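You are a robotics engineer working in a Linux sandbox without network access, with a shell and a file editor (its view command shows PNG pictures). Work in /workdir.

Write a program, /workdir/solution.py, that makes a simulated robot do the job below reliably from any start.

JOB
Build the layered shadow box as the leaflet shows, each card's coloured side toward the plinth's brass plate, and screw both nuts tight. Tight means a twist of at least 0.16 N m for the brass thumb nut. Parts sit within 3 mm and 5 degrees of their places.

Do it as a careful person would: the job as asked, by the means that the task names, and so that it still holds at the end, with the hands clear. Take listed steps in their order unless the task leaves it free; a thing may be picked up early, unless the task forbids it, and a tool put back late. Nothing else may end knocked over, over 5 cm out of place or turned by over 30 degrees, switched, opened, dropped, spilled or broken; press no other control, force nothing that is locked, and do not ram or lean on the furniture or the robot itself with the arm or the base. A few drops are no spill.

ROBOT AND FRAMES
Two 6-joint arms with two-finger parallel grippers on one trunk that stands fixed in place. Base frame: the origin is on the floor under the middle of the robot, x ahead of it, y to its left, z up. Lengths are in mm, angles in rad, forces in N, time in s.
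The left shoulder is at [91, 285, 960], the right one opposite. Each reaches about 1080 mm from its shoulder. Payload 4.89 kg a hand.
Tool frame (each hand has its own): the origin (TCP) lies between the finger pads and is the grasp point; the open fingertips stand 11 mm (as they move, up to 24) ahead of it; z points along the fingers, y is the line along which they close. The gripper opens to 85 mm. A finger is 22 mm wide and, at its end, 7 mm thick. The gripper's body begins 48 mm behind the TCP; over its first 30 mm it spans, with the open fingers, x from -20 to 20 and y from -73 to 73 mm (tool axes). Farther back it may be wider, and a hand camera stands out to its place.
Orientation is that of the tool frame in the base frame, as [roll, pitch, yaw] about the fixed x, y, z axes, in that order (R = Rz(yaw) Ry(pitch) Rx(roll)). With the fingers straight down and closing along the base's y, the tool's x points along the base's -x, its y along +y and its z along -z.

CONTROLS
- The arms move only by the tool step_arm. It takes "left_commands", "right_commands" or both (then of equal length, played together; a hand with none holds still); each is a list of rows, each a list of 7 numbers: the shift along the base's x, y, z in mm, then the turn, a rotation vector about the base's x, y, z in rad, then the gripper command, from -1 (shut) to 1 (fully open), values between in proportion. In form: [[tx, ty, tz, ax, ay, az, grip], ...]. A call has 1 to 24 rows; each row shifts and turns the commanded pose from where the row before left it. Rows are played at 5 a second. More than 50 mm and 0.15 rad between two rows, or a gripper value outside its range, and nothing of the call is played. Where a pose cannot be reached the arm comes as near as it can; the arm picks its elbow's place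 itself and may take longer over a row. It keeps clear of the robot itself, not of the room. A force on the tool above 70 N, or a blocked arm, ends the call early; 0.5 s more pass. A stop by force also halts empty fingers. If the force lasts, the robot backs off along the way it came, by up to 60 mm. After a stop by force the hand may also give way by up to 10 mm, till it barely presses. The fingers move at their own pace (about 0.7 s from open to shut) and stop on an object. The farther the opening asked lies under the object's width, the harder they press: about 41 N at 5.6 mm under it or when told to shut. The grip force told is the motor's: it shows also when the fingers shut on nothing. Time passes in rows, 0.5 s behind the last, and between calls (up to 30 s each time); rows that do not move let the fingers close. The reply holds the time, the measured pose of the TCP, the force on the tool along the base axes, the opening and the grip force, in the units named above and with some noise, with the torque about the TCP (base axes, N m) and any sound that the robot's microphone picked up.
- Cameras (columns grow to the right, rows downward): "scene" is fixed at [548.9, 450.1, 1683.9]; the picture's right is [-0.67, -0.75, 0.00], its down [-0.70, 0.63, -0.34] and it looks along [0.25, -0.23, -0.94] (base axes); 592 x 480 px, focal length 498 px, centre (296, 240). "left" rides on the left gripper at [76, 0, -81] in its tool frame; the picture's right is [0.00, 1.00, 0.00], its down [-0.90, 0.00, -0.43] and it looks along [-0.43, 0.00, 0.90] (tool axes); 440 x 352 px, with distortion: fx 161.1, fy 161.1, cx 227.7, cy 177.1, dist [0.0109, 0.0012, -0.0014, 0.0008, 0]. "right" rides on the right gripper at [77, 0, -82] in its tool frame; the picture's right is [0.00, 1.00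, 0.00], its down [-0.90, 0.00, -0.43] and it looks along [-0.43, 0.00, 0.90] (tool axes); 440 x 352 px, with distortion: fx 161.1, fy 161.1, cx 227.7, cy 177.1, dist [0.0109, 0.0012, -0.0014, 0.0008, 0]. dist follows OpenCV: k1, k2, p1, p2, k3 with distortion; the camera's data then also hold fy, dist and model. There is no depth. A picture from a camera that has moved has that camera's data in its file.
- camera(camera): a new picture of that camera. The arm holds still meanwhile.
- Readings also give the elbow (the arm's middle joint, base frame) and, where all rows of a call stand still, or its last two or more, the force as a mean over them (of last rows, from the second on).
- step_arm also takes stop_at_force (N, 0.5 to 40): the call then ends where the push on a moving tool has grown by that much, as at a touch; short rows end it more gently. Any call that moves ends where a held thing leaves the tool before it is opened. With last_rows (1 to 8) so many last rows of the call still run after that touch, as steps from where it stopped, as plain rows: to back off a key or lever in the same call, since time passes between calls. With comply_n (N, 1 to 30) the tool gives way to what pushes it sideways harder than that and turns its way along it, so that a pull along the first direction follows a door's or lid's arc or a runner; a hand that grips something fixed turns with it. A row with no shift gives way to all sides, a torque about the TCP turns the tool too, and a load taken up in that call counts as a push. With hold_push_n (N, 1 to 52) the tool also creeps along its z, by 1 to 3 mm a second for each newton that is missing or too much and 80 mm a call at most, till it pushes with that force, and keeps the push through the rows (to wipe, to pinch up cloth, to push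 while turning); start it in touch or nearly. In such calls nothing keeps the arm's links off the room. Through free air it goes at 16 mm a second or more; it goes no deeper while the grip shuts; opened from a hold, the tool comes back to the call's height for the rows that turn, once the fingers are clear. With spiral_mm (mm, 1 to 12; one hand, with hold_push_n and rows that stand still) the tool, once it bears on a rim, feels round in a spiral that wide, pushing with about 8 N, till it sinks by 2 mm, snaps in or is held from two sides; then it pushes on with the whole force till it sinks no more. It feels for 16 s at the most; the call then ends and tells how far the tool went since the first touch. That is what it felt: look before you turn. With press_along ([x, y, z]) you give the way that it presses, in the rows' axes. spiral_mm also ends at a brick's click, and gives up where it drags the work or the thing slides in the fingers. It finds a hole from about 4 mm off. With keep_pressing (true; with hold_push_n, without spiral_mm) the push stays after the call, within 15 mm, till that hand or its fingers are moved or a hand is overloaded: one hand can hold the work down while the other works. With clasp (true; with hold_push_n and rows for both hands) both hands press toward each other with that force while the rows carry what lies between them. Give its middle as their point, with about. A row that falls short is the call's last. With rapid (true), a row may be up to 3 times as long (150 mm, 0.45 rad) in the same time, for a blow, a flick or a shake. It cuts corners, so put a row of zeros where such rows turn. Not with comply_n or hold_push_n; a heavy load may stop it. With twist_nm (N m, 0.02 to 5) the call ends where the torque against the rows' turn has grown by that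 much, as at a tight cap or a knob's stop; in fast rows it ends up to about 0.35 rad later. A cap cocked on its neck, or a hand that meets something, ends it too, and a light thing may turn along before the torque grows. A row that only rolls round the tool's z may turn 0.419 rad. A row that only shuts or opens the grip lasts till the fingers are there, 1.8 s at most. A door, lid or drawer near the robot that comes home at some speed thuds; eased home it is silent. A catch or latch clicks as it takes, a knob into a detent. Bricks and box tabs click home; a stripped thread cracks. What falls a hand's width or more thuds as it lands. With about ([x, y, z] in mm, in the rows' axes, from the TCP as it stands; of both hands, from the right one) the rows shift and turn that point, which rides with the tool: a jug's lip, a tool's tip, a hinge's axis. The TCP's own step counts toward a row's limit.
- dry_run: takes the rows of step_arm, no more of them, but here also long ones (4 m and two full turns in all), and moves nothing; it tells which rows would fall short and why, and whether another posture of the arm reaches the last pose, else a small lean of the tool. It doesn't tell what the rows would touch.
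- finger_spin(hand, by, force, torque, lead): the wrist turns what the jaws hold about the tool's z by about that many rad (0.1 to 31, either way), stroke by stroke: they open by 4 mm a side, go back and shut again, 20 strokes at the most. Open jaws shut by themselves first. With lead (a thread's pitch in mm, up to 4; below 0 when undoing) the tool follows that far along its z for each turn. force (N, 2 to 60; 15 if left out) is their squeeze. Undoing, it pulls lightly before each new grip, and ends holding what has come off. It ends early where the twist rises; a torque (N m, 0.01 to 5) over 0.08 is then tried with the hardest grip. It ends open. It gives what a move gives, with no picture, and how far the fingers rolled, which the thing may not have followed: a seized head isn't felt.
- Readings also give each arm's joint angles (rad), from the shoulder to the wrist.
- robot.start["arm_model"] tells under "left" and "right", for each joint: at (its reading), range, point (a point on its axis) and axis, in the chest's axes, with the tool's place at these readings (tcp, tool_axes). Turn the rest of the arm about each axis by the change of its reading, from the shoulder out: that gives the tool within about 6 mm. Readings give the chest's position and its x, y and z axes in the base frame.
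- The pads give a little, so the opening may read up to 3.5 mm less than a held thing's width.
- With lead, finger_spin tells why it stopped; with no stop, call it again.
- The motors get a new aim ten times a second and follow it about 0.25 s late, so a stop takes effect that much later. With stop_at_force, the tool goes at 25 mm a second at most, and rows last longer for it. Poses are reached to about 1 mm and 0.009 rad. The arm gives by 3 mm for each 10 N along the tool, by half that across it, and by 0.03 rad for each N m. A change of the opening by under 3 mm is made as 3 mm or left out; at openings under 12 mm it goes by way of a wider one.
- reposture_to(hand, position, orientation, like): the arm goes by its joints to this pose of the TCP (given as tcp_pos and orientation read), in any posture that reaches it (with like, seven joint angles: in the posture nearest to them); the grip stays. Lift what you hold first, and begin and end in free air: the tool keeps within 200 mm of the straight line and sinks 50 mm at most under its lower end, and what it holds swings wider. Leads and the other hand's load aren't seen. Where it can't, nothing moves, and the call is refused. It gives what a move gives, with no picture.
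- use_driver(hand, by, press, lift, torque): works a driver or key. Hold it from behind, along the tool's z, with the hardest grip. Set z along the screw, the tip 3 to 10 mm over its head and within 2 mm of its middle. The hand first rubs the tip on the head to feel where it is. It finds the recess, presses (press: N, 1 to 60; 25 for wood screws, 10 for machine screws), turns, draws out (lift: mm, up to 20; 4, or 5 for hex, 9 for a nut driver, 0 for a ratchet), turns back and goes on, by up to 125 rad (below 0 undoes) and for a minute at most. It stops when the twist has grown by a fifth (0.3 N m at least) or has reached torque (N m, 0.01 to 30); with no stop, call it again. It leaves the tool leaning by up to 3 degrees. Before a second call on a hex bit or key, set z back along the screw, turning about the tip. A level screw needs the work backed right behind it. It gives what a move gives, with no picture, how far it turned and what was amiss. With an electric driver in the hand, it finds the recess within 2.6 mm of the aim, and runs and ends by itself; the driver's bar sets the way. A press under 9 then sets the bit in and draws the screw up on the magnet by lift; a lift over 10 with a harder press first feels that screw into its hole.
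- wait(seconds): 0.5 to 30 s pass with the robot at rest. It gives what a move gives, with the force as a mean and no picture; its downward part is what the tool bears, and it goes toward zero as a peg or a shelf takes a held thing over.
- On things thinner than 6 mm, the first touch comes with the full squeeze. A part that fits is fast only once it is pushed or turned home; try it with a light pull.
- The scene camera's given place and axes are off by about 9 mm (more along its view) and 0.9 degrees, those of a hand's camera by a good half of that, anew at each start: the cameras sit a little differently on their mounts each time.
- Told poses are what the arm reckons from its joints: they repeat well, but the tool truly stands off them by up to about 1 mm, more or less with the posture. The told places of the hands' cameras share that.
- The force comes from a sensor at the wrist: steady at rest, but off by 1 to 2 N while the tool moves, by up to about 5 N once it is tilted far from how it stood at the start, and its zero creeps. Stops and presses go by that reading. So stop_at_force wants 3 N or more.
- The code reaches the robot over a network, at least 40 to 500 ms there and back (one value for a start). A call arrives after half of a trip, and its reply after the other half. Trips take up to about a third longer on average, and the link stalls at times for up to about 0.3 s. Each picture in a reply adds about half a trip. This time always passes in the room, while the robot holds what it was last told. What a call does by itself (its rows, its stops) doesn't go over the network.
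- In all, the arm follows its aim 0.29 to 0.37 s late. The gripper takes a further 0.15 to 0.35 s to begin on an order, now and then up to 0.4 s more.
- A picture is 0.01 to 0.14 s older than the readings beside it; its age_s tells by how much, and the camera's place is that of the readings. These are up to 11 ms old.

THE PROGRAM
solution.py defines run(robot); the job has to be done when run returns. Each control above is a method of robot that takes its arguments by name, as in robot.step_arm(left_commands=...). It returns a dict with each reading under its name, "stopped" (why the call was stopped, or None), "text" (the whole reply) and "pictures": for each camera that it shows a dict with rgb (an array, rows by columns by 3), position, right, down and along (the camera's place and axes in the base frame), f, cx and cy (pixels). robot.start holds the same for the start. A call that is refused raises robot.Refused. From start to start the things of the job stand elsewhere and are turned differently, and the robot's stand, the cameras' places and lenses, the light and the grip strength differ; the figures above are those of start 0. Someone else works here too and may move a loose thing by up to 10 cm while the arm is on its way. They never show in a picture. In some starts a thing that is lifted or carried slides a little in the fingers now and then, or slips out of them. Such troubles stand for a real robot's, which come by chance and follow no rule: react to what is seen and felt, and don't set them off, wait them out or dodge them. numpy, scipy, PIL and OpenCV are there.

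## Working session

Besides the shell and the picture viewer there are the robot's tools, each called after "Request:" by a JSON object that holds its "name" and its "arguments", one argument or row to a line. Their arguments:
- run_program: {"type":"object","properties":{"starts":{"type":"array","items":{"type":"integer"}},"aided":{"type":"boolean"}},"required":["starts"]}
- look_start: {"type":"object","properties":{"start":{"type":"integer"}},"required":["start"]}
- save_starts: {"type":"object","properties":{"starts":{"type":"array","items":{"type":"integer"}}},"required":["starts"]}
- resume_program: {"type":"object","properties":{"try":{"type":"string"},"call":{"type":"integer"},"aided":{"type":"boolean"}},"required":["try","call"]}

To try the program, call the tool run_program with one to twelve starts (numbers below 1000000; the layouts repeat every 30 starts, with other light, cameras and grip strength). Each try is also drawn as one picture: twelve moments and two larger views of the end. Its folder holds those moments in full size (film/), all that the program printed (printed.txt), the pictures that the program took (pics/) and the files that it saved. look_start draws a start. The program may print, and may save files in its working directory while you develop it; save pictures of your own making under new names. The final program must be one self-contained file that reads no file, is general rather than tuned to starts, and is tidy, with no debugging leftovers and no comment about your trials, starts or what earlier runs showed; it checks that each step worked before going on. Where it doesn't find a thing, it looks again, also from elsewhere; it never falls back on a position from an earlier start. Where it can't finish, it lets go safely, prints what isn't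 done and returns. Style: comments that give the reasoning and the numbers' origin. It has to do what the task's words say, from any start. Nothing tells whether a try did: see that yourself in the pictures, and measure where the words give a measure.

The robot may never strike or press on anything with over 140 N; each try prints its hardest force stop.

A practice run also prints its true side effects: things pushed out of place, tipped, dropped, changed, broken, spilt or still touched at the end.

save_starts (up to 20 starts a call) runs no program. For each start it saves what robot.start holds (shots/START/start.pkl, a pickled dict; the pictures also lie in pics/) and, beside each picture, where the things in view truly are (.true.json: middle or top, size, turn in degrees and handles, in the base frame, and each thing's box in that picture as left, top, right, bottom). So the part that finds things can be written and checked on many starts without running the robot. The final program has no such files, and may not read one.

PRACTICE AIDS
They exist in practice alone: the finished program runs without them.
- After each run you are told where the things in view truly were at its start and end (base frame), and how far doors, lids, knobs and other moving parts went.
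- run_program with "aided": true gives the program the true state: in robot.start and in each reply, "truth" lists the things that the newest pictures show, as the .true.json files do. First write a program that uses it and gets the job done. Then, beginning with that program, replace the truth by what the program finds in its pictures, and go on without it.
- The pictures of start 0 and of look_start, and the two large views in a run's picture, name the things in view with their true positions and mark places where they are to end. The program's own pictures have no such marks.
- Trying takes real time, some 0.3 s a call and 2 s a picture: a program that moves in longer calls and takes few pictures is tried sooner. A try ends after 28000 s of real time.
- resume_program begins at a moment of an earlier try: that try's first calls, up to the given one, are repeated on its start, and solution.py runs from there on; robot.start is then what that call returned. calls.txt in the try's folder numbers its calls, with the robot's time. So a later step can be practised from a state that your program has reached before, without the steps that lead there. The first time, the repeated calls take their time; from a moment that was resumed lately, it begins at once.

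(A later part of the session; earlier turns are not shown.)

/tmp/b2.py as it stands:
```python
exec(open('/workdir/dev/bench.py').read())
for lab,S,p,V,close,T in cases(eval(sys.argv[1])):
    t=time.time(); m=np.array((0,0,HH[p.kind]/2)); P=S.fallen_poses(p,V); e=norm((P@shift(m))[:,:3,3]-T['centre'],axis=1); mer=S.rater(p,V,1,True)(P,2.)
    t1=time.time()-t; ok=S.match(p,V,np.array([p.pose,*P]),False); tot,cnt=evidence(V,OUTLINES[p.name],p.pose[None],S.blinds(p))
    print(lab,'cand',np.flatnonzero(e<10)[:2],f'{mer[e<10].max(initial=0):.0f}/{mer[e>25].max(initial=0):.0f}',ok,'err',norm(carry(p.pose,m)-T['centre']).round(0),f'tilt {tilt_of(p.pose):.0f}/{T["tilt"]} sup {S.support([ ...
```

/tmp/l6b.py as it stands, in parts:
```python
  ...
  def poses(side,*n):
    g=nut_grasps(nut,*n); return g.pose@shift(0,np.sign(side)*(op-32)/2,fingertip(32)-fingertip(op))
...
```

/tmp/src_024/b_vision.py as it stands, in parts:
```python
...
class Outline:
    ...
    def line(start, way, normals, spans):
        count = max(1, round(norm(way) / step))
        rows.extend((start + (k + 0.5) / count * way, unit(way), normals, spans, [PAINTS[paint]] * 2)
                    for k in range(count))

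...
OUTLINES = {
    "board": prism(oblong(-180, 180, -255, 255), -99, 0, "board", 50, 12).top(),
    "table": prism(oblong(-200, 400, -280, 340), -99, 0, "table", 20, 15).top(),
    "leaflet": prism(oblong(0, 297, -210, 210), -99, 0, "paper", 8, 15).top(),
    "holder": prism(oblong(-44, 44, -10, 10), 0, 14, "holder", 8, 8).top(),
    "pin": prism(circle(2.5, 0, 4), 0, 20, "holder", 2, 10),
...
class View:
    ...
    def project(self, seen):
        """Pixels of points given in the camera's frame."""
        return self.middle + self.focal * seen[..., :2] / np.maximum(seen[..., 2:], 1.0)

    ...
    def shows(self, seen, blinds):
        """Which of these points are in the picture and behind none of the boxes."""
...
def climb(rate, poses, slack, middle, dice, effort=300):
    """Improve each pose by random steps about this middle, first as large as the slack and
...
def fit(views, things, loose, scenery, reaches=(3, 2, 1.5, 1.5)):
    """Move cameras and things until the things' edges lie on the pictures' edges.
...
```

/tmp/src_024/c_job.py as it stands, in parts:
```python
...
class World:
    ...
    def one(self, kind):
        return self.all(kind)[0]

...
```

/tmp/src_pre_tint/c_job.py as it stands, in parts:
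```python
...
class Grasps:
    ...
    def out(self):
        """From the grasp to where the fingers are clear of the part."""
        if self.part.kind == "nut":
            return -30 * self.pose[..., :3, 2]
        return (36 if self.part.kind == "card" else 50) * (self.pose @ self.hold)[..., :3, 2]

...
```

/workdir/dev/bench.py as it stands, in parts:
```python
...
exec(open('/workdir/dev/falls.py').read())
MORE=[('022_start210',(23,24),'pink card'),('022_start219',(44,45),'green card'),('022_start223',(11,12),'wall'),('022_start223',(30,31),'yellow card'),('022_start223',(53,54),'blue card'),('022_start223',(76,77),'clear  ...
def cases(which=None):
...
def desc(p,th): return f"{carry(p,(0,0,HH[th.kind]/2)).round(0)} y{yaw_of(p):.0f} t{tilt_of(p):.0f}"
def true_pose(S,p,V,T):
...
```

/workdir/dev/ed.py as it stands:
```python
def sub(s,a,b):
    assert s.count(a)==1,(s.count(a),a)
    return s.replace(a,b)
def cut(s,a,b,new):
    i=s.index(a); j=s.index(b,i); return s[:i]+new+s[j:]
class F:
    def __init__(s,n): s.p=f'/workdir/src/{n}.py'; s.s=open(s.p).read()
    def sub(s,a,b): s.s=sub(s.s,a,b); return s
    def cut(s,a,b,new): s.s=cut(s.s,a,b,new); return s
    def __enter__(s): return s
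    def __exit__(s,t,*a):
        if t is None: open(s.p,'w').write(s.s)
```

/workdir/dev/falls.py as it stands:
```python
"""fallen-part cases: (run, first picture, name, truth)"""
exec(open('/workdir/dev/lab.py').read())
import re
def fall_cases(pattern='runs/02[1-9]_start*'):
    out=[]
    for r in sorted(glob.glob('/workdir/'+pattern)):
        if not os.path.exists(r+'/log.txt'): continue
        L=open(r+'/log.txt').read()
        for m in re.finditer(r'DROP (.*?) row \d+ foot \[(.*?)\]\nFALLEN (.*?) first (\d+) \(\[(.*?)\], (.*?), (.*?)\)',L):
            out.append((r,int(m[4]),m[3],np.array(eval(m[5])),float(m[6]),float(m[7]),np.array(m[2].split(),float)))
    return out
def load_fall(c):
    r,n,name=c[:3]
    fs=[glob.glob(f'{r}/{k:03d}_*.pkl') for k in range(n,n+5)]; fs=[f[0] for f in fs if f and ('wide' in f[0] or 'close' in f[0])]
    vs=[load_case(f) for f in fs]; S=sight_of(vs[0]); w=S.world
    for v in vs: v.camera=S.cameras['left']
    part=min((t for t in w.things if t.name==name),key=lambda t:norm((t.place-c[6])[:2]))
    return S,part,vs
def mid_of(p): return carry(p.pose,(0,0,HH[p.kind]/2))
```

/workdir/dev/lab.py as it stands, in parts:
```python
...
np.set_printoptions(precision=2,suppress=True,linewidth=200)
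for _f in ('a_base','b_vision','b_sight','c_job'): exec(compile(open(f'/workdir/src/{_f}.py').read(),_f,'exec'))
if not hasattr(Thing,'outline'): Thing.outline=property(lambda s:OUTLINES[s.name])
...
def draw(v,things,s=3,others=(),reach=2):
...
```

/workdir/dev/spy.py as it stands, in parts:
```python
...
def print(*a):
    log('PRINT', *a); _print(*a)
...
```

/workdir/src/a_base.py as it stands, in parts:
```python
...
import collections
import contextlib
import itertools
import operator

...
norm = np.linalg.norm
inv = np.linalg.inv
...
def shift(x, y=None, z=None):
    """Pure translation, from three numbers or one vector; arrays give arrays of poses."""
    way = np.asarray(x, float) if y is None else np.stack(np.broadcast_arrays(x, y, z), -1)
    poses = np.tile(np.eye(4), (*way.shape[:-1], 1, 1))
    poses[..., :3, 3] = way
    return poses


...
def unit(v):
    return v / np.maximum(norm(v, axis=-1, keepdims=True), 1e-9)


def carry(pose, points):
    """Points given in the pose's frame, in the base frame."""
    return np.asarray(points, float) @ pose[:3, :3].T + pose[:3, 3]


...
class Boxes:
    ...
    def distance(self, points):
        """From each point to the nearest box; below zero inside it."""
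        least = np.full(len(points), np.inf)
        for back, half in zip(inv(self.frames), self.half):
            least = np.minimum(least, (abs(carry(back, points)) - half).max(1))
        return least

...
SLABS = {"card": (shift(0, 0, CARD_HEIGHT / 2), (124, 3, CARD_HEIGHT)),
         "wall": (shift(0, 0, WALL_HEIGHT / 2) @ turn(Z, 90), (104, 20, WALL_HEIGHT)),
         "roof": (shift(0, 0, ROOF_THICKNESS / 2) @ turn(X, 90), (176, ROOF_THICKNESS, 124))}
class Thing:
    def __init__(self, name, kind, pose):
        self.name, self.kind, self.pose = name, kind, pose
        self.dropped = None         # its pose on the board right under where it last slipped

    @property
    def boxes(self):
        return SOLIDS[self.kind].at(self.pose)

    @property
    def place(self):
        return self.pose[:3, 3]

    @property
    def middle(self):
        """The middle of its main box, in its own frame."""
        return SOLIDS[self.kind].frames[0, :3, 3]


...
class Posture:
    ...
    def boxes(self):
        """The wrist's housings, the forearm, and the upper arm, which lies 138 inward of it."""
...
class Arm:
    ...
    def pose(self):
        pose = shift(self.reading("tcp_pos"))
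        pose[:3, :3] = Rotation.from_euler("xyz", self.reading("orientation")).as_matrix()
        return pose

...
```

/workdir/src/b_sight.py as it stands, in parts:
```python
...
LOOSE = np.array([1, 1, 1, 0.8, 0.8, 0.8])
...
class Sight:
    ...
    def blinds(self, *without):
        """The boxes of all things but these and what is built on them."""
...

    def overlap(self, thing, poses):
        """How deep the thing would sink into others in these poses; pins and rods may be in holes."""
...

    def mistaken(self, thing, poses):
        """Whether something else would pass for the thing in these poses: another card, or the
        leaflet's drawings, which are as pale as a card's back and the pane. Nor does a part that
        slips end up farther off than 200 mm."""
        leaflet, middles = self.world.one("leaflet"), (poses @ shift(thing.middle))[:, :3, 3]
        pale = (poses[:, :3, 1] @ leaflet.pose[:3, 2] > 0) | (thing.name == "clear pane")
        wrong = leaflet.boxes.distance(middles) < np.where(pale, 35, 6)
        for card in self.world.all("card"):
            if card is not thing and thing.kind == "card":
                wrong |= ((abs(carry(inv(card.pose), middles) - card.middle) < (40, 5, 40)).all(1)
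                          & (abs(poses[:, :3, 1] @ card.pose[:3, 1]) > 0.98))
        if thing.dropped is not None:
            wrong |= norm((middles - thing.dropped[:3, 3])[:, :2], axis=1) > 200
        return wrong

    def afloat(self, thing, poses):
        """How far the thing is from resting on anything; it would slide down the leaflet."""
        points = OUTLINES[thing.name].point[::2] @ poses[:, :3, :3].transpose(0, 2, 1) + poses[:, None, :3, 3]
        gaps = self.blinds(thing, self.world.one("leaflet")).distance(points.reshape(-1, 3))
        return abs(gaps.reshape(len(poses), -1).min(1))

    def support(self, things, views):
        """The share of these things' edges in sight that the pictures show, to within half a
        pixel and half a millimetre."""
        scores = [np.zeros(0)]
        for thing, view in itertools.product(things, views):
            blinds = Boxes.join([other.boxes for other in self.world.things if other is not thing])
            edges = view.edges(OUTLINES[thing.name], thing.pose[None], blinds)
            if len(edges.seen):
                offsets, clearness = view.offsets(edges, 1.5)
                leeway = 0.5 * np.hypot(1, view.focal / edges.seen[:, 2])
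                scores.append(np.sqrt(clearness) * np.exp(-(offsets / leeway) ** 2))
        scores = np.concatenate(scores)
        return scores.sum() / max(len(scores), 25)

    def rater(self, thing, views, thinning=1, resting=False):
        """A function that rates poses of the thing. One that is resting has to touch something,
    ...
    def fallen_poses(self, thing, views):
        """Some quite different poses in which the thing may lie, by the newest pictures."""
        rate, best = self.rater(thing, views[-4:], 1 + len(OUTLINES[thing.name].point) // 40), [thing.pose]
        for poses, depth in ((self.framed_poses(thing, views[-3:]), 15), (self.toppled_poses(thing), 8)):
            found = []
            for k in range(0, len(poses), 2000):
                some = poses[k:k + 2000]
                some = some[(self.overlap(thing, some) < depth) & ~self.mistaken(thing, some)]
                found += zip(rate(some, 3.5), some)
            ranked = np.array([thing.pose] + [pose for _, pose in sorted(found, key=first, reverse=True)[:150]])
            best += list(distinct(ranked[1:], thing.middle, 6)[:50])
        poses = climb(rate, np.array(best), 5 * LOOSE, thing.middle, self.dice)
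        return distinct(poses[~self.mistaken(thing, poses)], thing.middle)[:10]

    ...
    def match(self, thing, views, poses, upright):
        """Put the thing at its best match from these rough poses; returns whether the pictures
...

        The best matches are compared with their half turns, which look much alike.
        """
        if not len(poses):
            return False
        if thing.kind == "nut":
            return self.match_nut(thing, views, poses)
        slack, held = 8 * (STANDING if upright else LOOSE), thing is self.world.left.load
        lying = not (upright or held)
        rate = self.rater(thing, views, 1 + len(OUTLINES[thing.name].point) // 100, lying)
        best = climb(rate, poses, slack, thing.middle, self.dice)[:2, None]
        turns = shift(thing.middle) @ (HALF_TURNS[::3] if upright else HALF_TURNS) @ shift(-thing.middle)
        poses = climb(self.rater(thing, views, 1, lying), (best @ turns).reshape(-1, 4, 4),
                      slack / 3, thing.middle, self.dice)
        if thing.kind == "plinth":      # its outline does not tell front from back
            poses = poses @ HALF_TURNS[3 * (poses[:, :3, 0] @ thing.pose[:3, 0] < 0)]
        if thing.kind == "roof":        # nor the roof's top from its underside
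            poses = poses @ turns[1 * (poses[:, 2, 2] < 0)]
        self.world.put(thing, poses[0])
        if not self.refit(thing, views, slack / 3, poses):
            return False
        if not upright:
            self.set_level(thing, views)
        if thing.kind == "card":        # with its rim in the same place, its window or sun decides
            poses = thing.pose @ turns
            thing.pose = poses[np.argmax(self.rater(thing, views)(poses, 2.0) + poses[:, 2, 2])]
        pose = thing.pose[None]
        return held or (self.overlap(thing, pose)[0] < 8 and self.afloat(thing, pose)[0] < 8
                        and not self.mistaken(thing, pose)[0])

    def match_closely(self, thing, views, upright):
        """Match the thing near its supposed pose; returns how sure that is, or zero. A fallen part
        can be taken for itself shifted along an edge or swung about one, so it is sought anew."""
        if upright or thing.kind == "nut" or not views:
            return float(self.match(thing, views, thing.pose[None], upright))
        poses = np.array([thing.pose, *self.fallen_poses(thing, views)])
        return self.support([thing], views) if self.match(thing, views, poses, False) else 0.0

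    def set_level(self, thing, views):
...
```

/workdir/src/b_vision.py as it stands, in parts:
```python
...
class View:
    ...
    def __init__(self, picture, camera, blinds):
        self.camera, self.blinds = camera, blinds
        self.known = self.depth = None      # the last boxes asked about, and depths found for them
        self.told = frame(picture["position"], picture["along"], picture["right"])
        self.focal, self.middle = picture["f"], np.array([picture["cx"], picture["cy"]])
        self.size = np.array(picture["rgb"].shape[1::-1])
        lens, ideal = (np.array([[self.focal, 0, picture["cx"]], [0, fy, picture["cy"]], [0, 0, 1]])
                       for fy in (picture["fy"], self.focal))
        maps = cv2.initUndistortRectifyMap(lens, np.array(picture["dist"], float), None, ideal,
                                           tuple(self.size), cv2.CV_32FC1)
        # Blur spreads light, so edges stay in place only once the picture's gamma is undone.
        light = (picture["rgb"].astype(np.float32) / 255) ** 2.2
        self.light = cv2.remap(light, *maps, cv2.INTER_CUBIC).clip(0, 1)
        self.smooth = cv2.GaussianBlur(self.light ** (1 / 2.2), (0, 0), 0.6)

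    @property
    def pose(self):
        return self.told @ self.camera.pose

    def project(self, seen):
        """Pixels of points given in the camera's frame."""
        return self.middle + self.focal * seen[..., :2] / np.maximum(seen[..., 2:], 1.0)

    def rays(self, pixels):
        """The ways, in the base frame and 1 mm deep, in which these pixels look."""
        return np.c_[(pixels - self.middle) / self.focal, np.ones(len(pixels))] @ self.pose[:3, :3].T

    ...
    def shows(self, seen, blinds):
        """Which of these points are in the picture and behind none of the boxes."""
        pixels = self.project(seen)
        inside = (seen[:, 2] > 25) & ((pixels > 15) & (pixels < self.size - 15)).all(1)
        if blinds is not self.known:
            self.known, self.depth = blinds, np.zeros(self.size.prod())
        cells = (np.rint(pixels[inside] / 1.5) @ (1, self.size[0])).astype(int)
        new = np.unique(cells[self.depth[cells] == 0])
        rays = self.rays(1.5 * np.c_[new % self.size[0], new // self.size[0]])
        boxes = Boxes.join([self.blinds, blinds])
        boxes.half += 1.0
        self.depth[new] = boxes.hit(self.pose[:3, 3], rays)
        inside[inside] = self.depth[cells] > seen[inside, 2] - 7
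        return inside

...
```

```bash
cd /workdir; cat > /tmp/e5.py <<'E'
exec(open('/workdir/dev/ed.py').read())
with F('a_base') as f:
    f.sub("import contextlib\n","import contextlib\nimport copy\n")
with F('b_vision') as f:
    f.sub('''        self.smooth = cv2.GaussianBlur(self.light ** (1 / 2.2), (0, 0), 0.6)
''','''        self.smooth = cv2.GaussianBlur(self.light ** (1 / 2.2), (0, 0), 0.6)
        self.heeded = np.ones(self.size[::-1], np.uint8)

    def ignoring(self, all_edges):
        """The same picture, but blind within two pixels of these edges."""
        view = copy.copy(self)
        view.heeded = np.ones_like(self.heeded)
        for edges in all_edges:
            along = 5 * self.focal / edges.seen[:, 2:] * unit(edges.pull[:, 1::-1] * (1, -1))
            ends = self.project(edges.seen)[:, None] + along[:, None] * np.array([[1], [-1]])
            cv2.polylines(view.heeded, list(np.rint(ends).astype(np.int32)), False, 0, 3)
        return view
''')
    f.sub('''        inside[inside] = self.depth[cells] > seen[inside, 2] - 7
''','''        columns, rows = np.rint(pixels[inside]).astype(int).T
        inside[inside] = (self.depth[cells] > seen[inside, 2] - 7) & (self.heeded[rows, columns] > 0)
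''')
with F('b_sight') as f:
    f.cut('''    def mistaken(self''','''    def afloat(''','''    def unexplained(self, thing, views):
        """The views without the edges that all other things account for."""
        others = [(other, self.blinds(other, thing)) for other in self.world.things if other is not thing]
        return [view.ignoring([view.edges(OUTLINES[other.name], other.pose[None], blinds) for other, blinds in others])
                for view in views]

    def mistaken(self, thing, poses):
        """Whether the leaflet's drawings could pass for the thing in these poses: they have edges
        everywhere, and are as pale as a card's back and the pane. Nor does a part that slips end
        up more than 200 mm away."""
        leaflet, middles = self.world.one("leaflet"), (poses @ shift(thing.middle))[:, :3, 3]
        pale = (poses[:, :3, 1] @ leaflet.pose[:3, 2] > 0) | (thing.name == "clear pane")
        far = thing.dropped is not None and norm((middles - thing.dropped[:3, 3])[:, :2], axis=1) > 200
        return far | (leaflet.boxes.distance(middles) < np.where(pale, 35, 6))

''')
    f.sub('''        rate, best = self.rater(thing, views[-4:], 1 + len(OUTLINES[thing.name].point) // 40), [thing.pose]
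''','''        views, best = self.unexplained(thing, views[-4:]), [thing.pose]
        rate = self.rater(thing, views, 1 + len(OUTLINES[thing.name].point) // 40)
''')
    f.sub('''        lying = not (upright or held)
''','''        lying = not (upright or held)
        views = self.unexplained(thing, views[-6:]) if lying else views
''')
    f.sub('''        return self.support([thing], views) if self.match(thing, views, poses, False) else 0.0
''','''        return self.match(thing, views, poses, False) * self.support([thing], self.unexplained(thing, views))
''')
E
python /tmp/e5.py; sed -i 's/sup {S.support(\[p\],V):.2f}/sup {S.support([p],S.unexplained(p,V)):.2f}/; s/mer=S.rater(p,V,1,True)/mer=S.rater(p,S.unexplained(p,V),1,True)/' /tmp/b2.py; cp /tmp/b2.py dev/b2.py; export OMP_NUM_THREADS=1 OPENBLAS_NUM_THREADS=1; (python /tmp/b2.py "range(0,14)" > /tmp/o1.txt 2>&1 &  python /tmp/b2.py "range(14,27)" > /tmp/o2.txt 2>&1; wait); cat /tmp/o1.txt /tmp/o2.txt
```

```text
0 rt0 green  cand [] 0/65 True err 151.0 tilt 86/90.0 sup 0.32 ev 0.60 9s
1 t10 pink c cand [0 1] 88/43 True err 1.0 tilt 33/34.0 sup 0.60 ev 0.88 8s
2 t12 yellow cand [0 1] 69/27 True err 2.0 tilt 41/42.0 sup 0.68 ev 0.85 8s
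3 t14 yellow cand [0 1] 96/52 True err 1.0 tilt 9/9.0 sup 0.77 ev 0.77 10s
4 t14 pink c cand [0 2] 118/119 True err 2.0 tilt 99/100.0 sup 0.66 ev 0.92 11s
5 t19 wall cand [0 2] 57/0 True err 2.0 tilt 108/77.0 sup 0.60 ev 0.92 13s
6 rt2 yellow cand [0 1] 73/51 True err 1.0 tilt 30/29.0 sup 0.63 ev 0.83 8s
7 rt2 pink c cand [] 0/48 False err 78.0 tilt 66/30.0 sup 0.27 ev 0.59 8s
8 t20 pink c cand [0 1] 115/83 True err 3.0 tilt 43/46.0 sup 0.56 ev 0.89 11s
9 rt5 yellow cand [0 1] 78/45 True err 1.0 tilt 0/0.0 sup 0.67 ev 0.71 11s
10 rt5 pink c cand [0 2] 97/102 True err 28.0 tilt 139/4.0 sup 0.71 ev 0.82 11s
11 rt8 yellow cand [4 8] 41/59 False err 124.0 tilt 34/90.0 sup 0.12 ev 0.63 8s
12 210 pink c cand [] 0/47 False err 128.0 tilt 161/40 sup 0.19 ev 0.68 8s
13 219 green  cand [0] 66/29 True err 2.0 tilt 44/44 sup 0.62 ev 0.80 10s
14 223 wall cand [0 1] 89/0 True err 1.0 tilt 0/0 sup 0.66 ev 0.76 14s
15 223 yellow cand [0 1] 82/21 True err 1.0 tilt 91/90 sup 0.81 ev 0.84 10s
16 223 blue c cand [0 1] 87/0 True err 1.0 tilt 92/90 sup 0.62 ev 0.75 9s
17 223 clear  cand [] 0/57 True err 71.0 tilt 35/90 sup 0.40 ev 0.61 9s
18 232 yellow cand [3 5] 55/31 True err 1.0 tilt 90/90 sup 0.73 ev 0.77 9s
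19 246 purple cand [] 0/36 False err 57.0 tilt 79/5 sup 0.22 ev 0.54 11s
20 249 blue c cand [1] 80/71 False err 10.0 tilt 26/41 sup 0.22 ev 0.66 10s
21 249 blue c cand [1] 67/40 False err 5.0 tilt 48/43 sup 0.37 ev 0.50 11s
22 249 blue c cand [7] 22/39 False err 8.0 tilt 38/31 sup 0.16 ev 0.58 11s
23 257 roof cand [2] 104/99 True err 1.0 tilt 8/8 sup 0.72 ev 0.67 41s
24 283 purple cand [] 0/55 False err 98.0 tilt 106/28 sup 0.15 ev 0.57 11s
25 286 green  cand [0 2] 120/0 True err 2.0 tilt 89/90 sup 0.63 ev 0.91 10s
26 279 yellow cand [0 1] 72/34 True err 1.0 tilt 88/90 sup 0.84 ev 0.80 11s
```

```bash
cd /workdir; cat > /tmp/e6.py <<'E'
exec(open('/workdir/dev/ed.py').read())
with F('b_sight') as f:
    f.cut('''    def support(self''','''        scores = [np.zeros(0)]''','''    def agreement(self, things, views):
        """From 0 to 1 for each point of these things' edges in sight, whether the pictures show an
        edge there, to within half a pixel and half a millimetre."""
''')
    f.sub('''        scores = np.concatenate(scores)
        return scores.sum() / max(len(scores), 25)
''','''        return np.concatenate(scores)

    def support(self, things, views):
        """The share of these things' edges in sight that the pictures bear out."""
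        scores = self.agreement(things, views)
        return scores.sum() / max(len(scores), 25)

    def plausible(self, thing):
        """Whether the thing can be at rest in its supposed pose."""
        pose = thing.pose[None]
        return self.overlap(thing, pose)[0] < 8 and self.afloat(thing, pose)[0] < 8 and not self.mistaken(thing, pose)[0]

    def sharpest(self, thing, views, poses):
        """The poses fitted to the pictures, those first that most edges bear out beyond chance."""
        fits = []
        for thing.pose in poses:
            fit(views, [thing], {(thing,): 3 * LOOSE}, self.world.things)
            fits.append(((self.agreement([thing], views) - 0.15).sum() * (0.5 + 0.5 * self.plausible(thing)), thing.pose))
        return np.array([pose for _, pose in sorted(fits, key=first, reverse=True)])
''')
    f.sub('''[~self.mistaken(thing, poses)], thing.middle)[:10]''','''[~self.mistaken(thing, poses)], thing.middle, 10)[:30]''')
    f.sub('''        best = climb(rate, poses, slack, thing.middle, self.dice)[:2, None]
''','''        best = (self.sharpest(thing, views, poses) if lying else climb(rate, poses, slack, thing.middle, self.dice))[:2, None]
''')
    f.sub('''        if thing.kind == "plinth":      # its outline''','''        if lying:
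            poses = self.sharpest(thing, views, np.concatenate([best[:, 0], poses]))[:1]
        if thing.kind == "plinth":      # its outline''')
    f.cut('''        pose = thing.pose[None]
        return held or''','''    def match_closely''','''        return held or self.plausible(thing)

''')
E
python /tmp/e6.py; export OMP_NUM_THREADS=1 OPENBLAS_NUM_THREADS=1; (python /tmp/b2.py "range(0,14)" > /tmp/o1.txt 2>&1 &  python /tmp/b2.py "range(14,27)" > /tmp/o2.txt 2>&1; wait); cat /tmp/o1.txt /tmp/o2.txt
```

```text
0 rt0 green  cand [] 0/68 True err 124.0 tilt 115/90.0 sup 0.32 ev 0.68 10s
1 t10 pink c cand [0 1] 88/45 True err 1.0 tilt 33/34.0 sup 0.64 ev 0.88 8s
2 t12 yellow cand [0 2] 66/34 True err 1.0 tilt 42/42.0 sup 0.72 ev 0.84 8s
3 t14 yellow cand [0 1] 105/50 True err 1.0 tilt 9/9.0 sup 0.77 ev 0.77 11s
4 t14 pink c cand [0 3] 124/119 True err 2.0 tilt 100/100.0 sup 0.67 ev 0.92 12s
5 t19 wall cand [0 1] 95/57 True err 1.0 tilt 78/77.0 sup 0.66 ev 0.87 13s
6 rt2 yellow cand [0 1] 78/51 True err 2.0 tilt 28/29.0 sup 0.70 ev 0.82 8s
7 rt2 pink c cand [] 0/48 False err 3.0 tilt 29/30.0 sup 0.67 ev 0.90 8s
8 t20 pink c cand [0 1] 113/83 True err 2.0 tilt 45/46.0 sup 0.69 ev 0.90 11s
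9 rt5 yellow cand [0 1] 84/51 True err 0.0 tilt 0/0.0 sup 0.68 ev 0.74 11s
10 rt5 pink c cand [0 1] 97/102 True err 26.0 tilt 28/4.0 sup 0.64 ev 0.74 11s
11 rt8 yellow cand [5 8] 41/59 True err 2.0 tilt 91/90.0 sup 0.83 ev 0.80 8s
12 210 pink c cand [] 0/47 True err 137.0 tilt 38/40 sup 0.31 ev 0.48 8s
13 219 green  cand [0 4] 66/29 True err 2.0 tilt 44/44 sup 0.63 ev 0.80 10s
14 223 wall cand [0 1] 89/47 True err 1.0 tilt 0/0 sup 0.66 ev 0.76 15s
15 223 yellow cand [0 1] 82/21 True err 1.0 tilt 91/90 sup 0.81 ev 0.83 11s
16 223 blue c cand [0 1] 92/50 True err 1.0 tilt 92/90 sup 0.61 ev 0.75 10s
17 223 clear  cand [] 0/57 True err 66.0 tilt 25/90 sup 0.44 ev 0.64 9s
18 232 yellow cand [3 4] 57/48 True err 1.0 tilt 90/90 sup 0.73 ev 0.76 9s
19 246 purple cand [20 23] 44/36 False err 57.0 tilt 84/5 sup 0.28 ev 0.50 11s
20 249 blue c cand [1 2] 85/71 True err 1.0 tilt 38/41 sup 0.54 ev 0.79 10s
21 249 blue c cand [19] 56/42 True err 1.0 tilt 43/43 sup 0.49 ev 0.51 11s
22 249 blue c cand [7 8] 37/46 False err 63.0 tilt 71/31 sup 0.24 ev 0.42 11s
23 257 roof cand [] 0/105 True err 1.0 tilt 8/8 sup 0.72 ev 0.67 41s
24 283 purple cand [] 0/56 False err 89.0 tilt 110/28 sup 0.30 ev 0.45 10s
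25 286 green  cand [0 1] 126/59 True err 2.0 tilt 90/90 sup 0.65 ev 0.92 10s
26 279 yellow cand [0 1] 72/34 True err 2.0 tilt 92/90 sup 0.85 ev 0.81 11s
```

```bash
cd /workdir; cat > /tmp/b4.py <<'E'
exec(open('/workdir/dev/bench.py').read())
ims=[]
for lab,S,p,V,close,T in cases(eval(sys.argv[1])):
    m=np.array((0,0,HH[p.kind]/2)); tp=true_pose(S,p,V,T); U=S.unexplained(p,V); p0=p.pose; S.match(p,V,np.array([p.pose,*S.fallen_poses(p,V)]),False); got=p.pose; others=[t for t in S.world.things if t is not p]
    sg=S.agreement([p],U); tp=S.sharpest(p,U,tp[None])[0]; p.pose=tp; st=S.agreement([p],U); r=S.rater(p,U)
    print(lab,'drop',p0[:3,3].round(),'got',desc(got,p),'true',desc(tp,p),'merit',r(np.array([got,tp]),2.),'sharp',sg.sum().round(),len(sg),st.sum().round(),len(st),'ov',S.overlap(p,tp[None]),S.plausible(p))
    for q in (got,tp):
      for v in U:
        p.pose=q; im=draw(v,[p],2,others); c=(v.project(carry(inv(v.pose),carry(q,m)))*2).astype(int).clip(0,(879,703)); im=cv2.copyMakeBorder(im,170,170,170,170,0); ims.append(im[c[1]+45:c[1]+295,c[0]+45:c[0]+295])
cv2.imwrite('/tmp/v.png',np.vstack([np.hstack(ims[k:k+4]) for k in range(0,len(ims),4)]))
E
python /tmp/b4.py "[10,12,17,24]"
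```

```text
10 rt5 pink c drop [795.  74. 749.] got [826.  70. 798.] y-92 t26 true [798.  74. 796.] y-90 t3 merit [111.18  96.4 ] sharp 134.0 180 121.0 190 ov [3.09] True
12 210 pink c drop [863. 259. 749.] got [954. 302. 793.] y-89 t41 true [855. 248. 893.] y-94 t41 merit [61.7  29.42] sharp 67.0 210 57.0 119 ov [-0.] True
17 223 clear  drop [878. 285. 749.] got [924. 261. 917.] y52 t19 true [902. 321. 807.] y155 t92 merit [31.75 25.87] sharp 52.0 155 31.0 54 ov [2.32] True
24 283 purple drop [836. 479. 749.] got [731. 488. 799.] y89 t171 true [881. 487. 793.] y-89 t28 merit [85.29 32.99] sharp 68.0 164 58.0 137 ov [5.66] True
```

View /tmp/v.png

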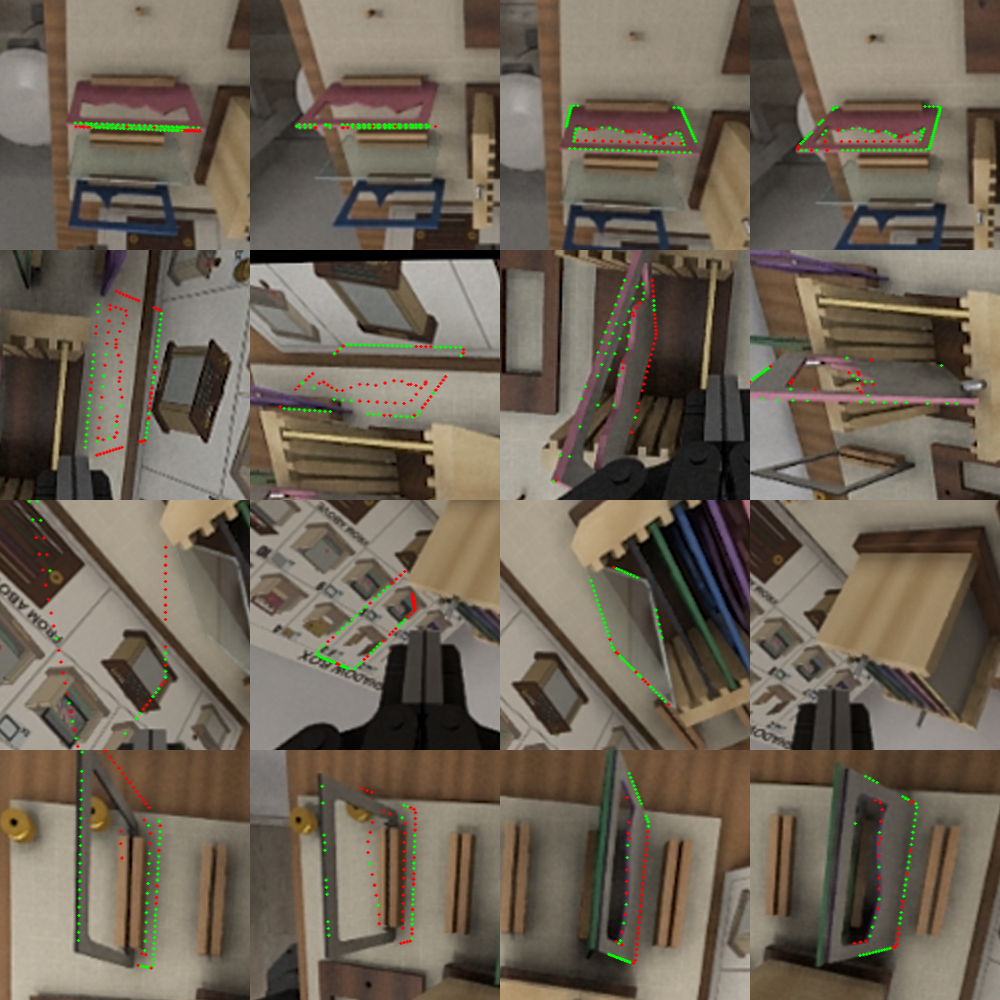

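```bash
cd /workdir; cat > /tmp/e7.py <<'E'
exec(open('/workdir/dev/ed.py').read())
with F('b_vision') as f:
    f.cut('''    def ignoring(self''','''    @property
    def pose(self):''','''    def ignoring(self, lines, blinds):
        """The same picture, but blind within two pixels of those lines that are in sight."""
        seen, view = carry(inv(self.pose), lines), copy.copy(self)
        ends = self.project(seen[self.shows(seen.mean(1), blinds)])
        view.heeded = cv2.polylines(self.heeded.copy(), list(np.rint(ends).astype(np.int32)), False, 0, 3)
        return view

''')
with F('b_sight') as f:
    f.cut('''        others = [(other, self.blinds(other, thing))''','''    def mistaken(''','''        dash, blinds = np.array([[6], [-6]]), self.blinds(thing)
        lines = [carry(other.pose, OUTLINES[other.name].point[:, None] + dash * OUTLINES[other.name].tangent[:, None])
                 for other in self.world.things if other is not thing]
        return [view.ignoring(np.concatenate(lines), blinds) for view in views]

''')
    f.cut('''            fits.append(((self.agreement([thing], views) - 0.15)''','''        return np.array([pose for _, pose in sorted(fits''','''            # Seen edge-on, all of a card's outline falls on a single line.
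            across = (thing.pose @ SLABS[thing.kind][0])[:3, 1]
            merit = sum(np.clip(4 * abs(unit(view.pose[:3, 3] - thing.place) @ across), 0.3, 1)
                        * (self.agreement([thing], [view]) - 0.22).sum() for view in views)
            fits.append((merit - 0.5 * abs(merit) * (not self.plausible(thing)), thing.pose))
''')
E
python /tmp/e7.py; python - <<'E'
s=open('/workdir/dev/bench.py').read()
s=s.replace("('024_start279',(22,23),'yellow card')]","('024_start279',(22,23),'yellow card'),('024_start283',(28,29,30,31),'purple card'),('022_start210',(23,24,25,26),'pink card'),('022_start223',(76,77,78,79),'clear pane')]")
open('/workdir/dev/bench.py','w').write(s)
E
export OMP_NUM_THREADS=1 OPENBLAS_NUM_THREADS=1; (python /tmp/b2.py "[0,4,10,11,12,17,18,27]" > /tmp/o1.txt 2>&1 &  python /tmp/b2.py "[19,20,21,22,24,28,29]" > /tmp/o2.txt 2>&1; wait); cat /tmp/o1.txt /tmp/o2.txt | cut -c1-200
```

```text
0 rt0 green  cand [] 0/69 True err 37.0 tilt 99/90.0 sup 0.33 ev 0.40 9s
4 t14 pink c cand [2 3] 139/117 True err 1.0 tilt 100/100.0 sup 0.67 ev 0.92 11s
10 rt5 pink c cand [0 2] 92/87 True err 3.0 tilt 3/4.0 sup 0.64 ev 0.77 11s
11 rt8 yellow cand [12 25] 44/59 True err 2.0 tilt 91/90.0 sup 0.79 ev 0.79 8s
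12 210 pink c cand [] 0/49 True err 138.0 tilt 40/40 sup 0.29 ev 0.51 8s
17 223 clear  cand [] 0/30 False err 136.0 tilt 28/90 sup 0.36 ev 0.47 9s
18 232 yellow cand [3 4] 50/45 True err 1.0 tilt 90/90 sup 0.73 ev 0.76 8s
27 283 purple cand [] 0/70 False err 133.0 tilt 121/28 sup 0.26 ev 0.50 14s
19 246 purple cand [19] 23/33 False err 64.0 tilt 36/5 sup 0.29 ev 0.46 11s
20 249 blue c cand [ 5 14] 65/61 True err 5.0 tilt 39/41 sup 0.51 ev 0.78 10s
21 249 blue c cand [7] 56/47 True err 1.0 tilt 42/43 sup 0.47 ev 0.57 11s
22 249 blue c cand [ 0 10] 57/45 False err 102.0 tilt 92/31 sup 0.32 ev 0.45 11s
24 283 purple cand [] 0/58 True err 92.0 tilt 67/28 sup 0.30 ev 0.45 10s
28 210 pink c cand [] 0/93 True err 155.0 tilt 138/41 sup 0.33 ev 0.48 10s
29 223 clear  cand [0 1] 63/35 True err 2.0 tilt 89/90 sup 0.55 ev 0.72 11s
```

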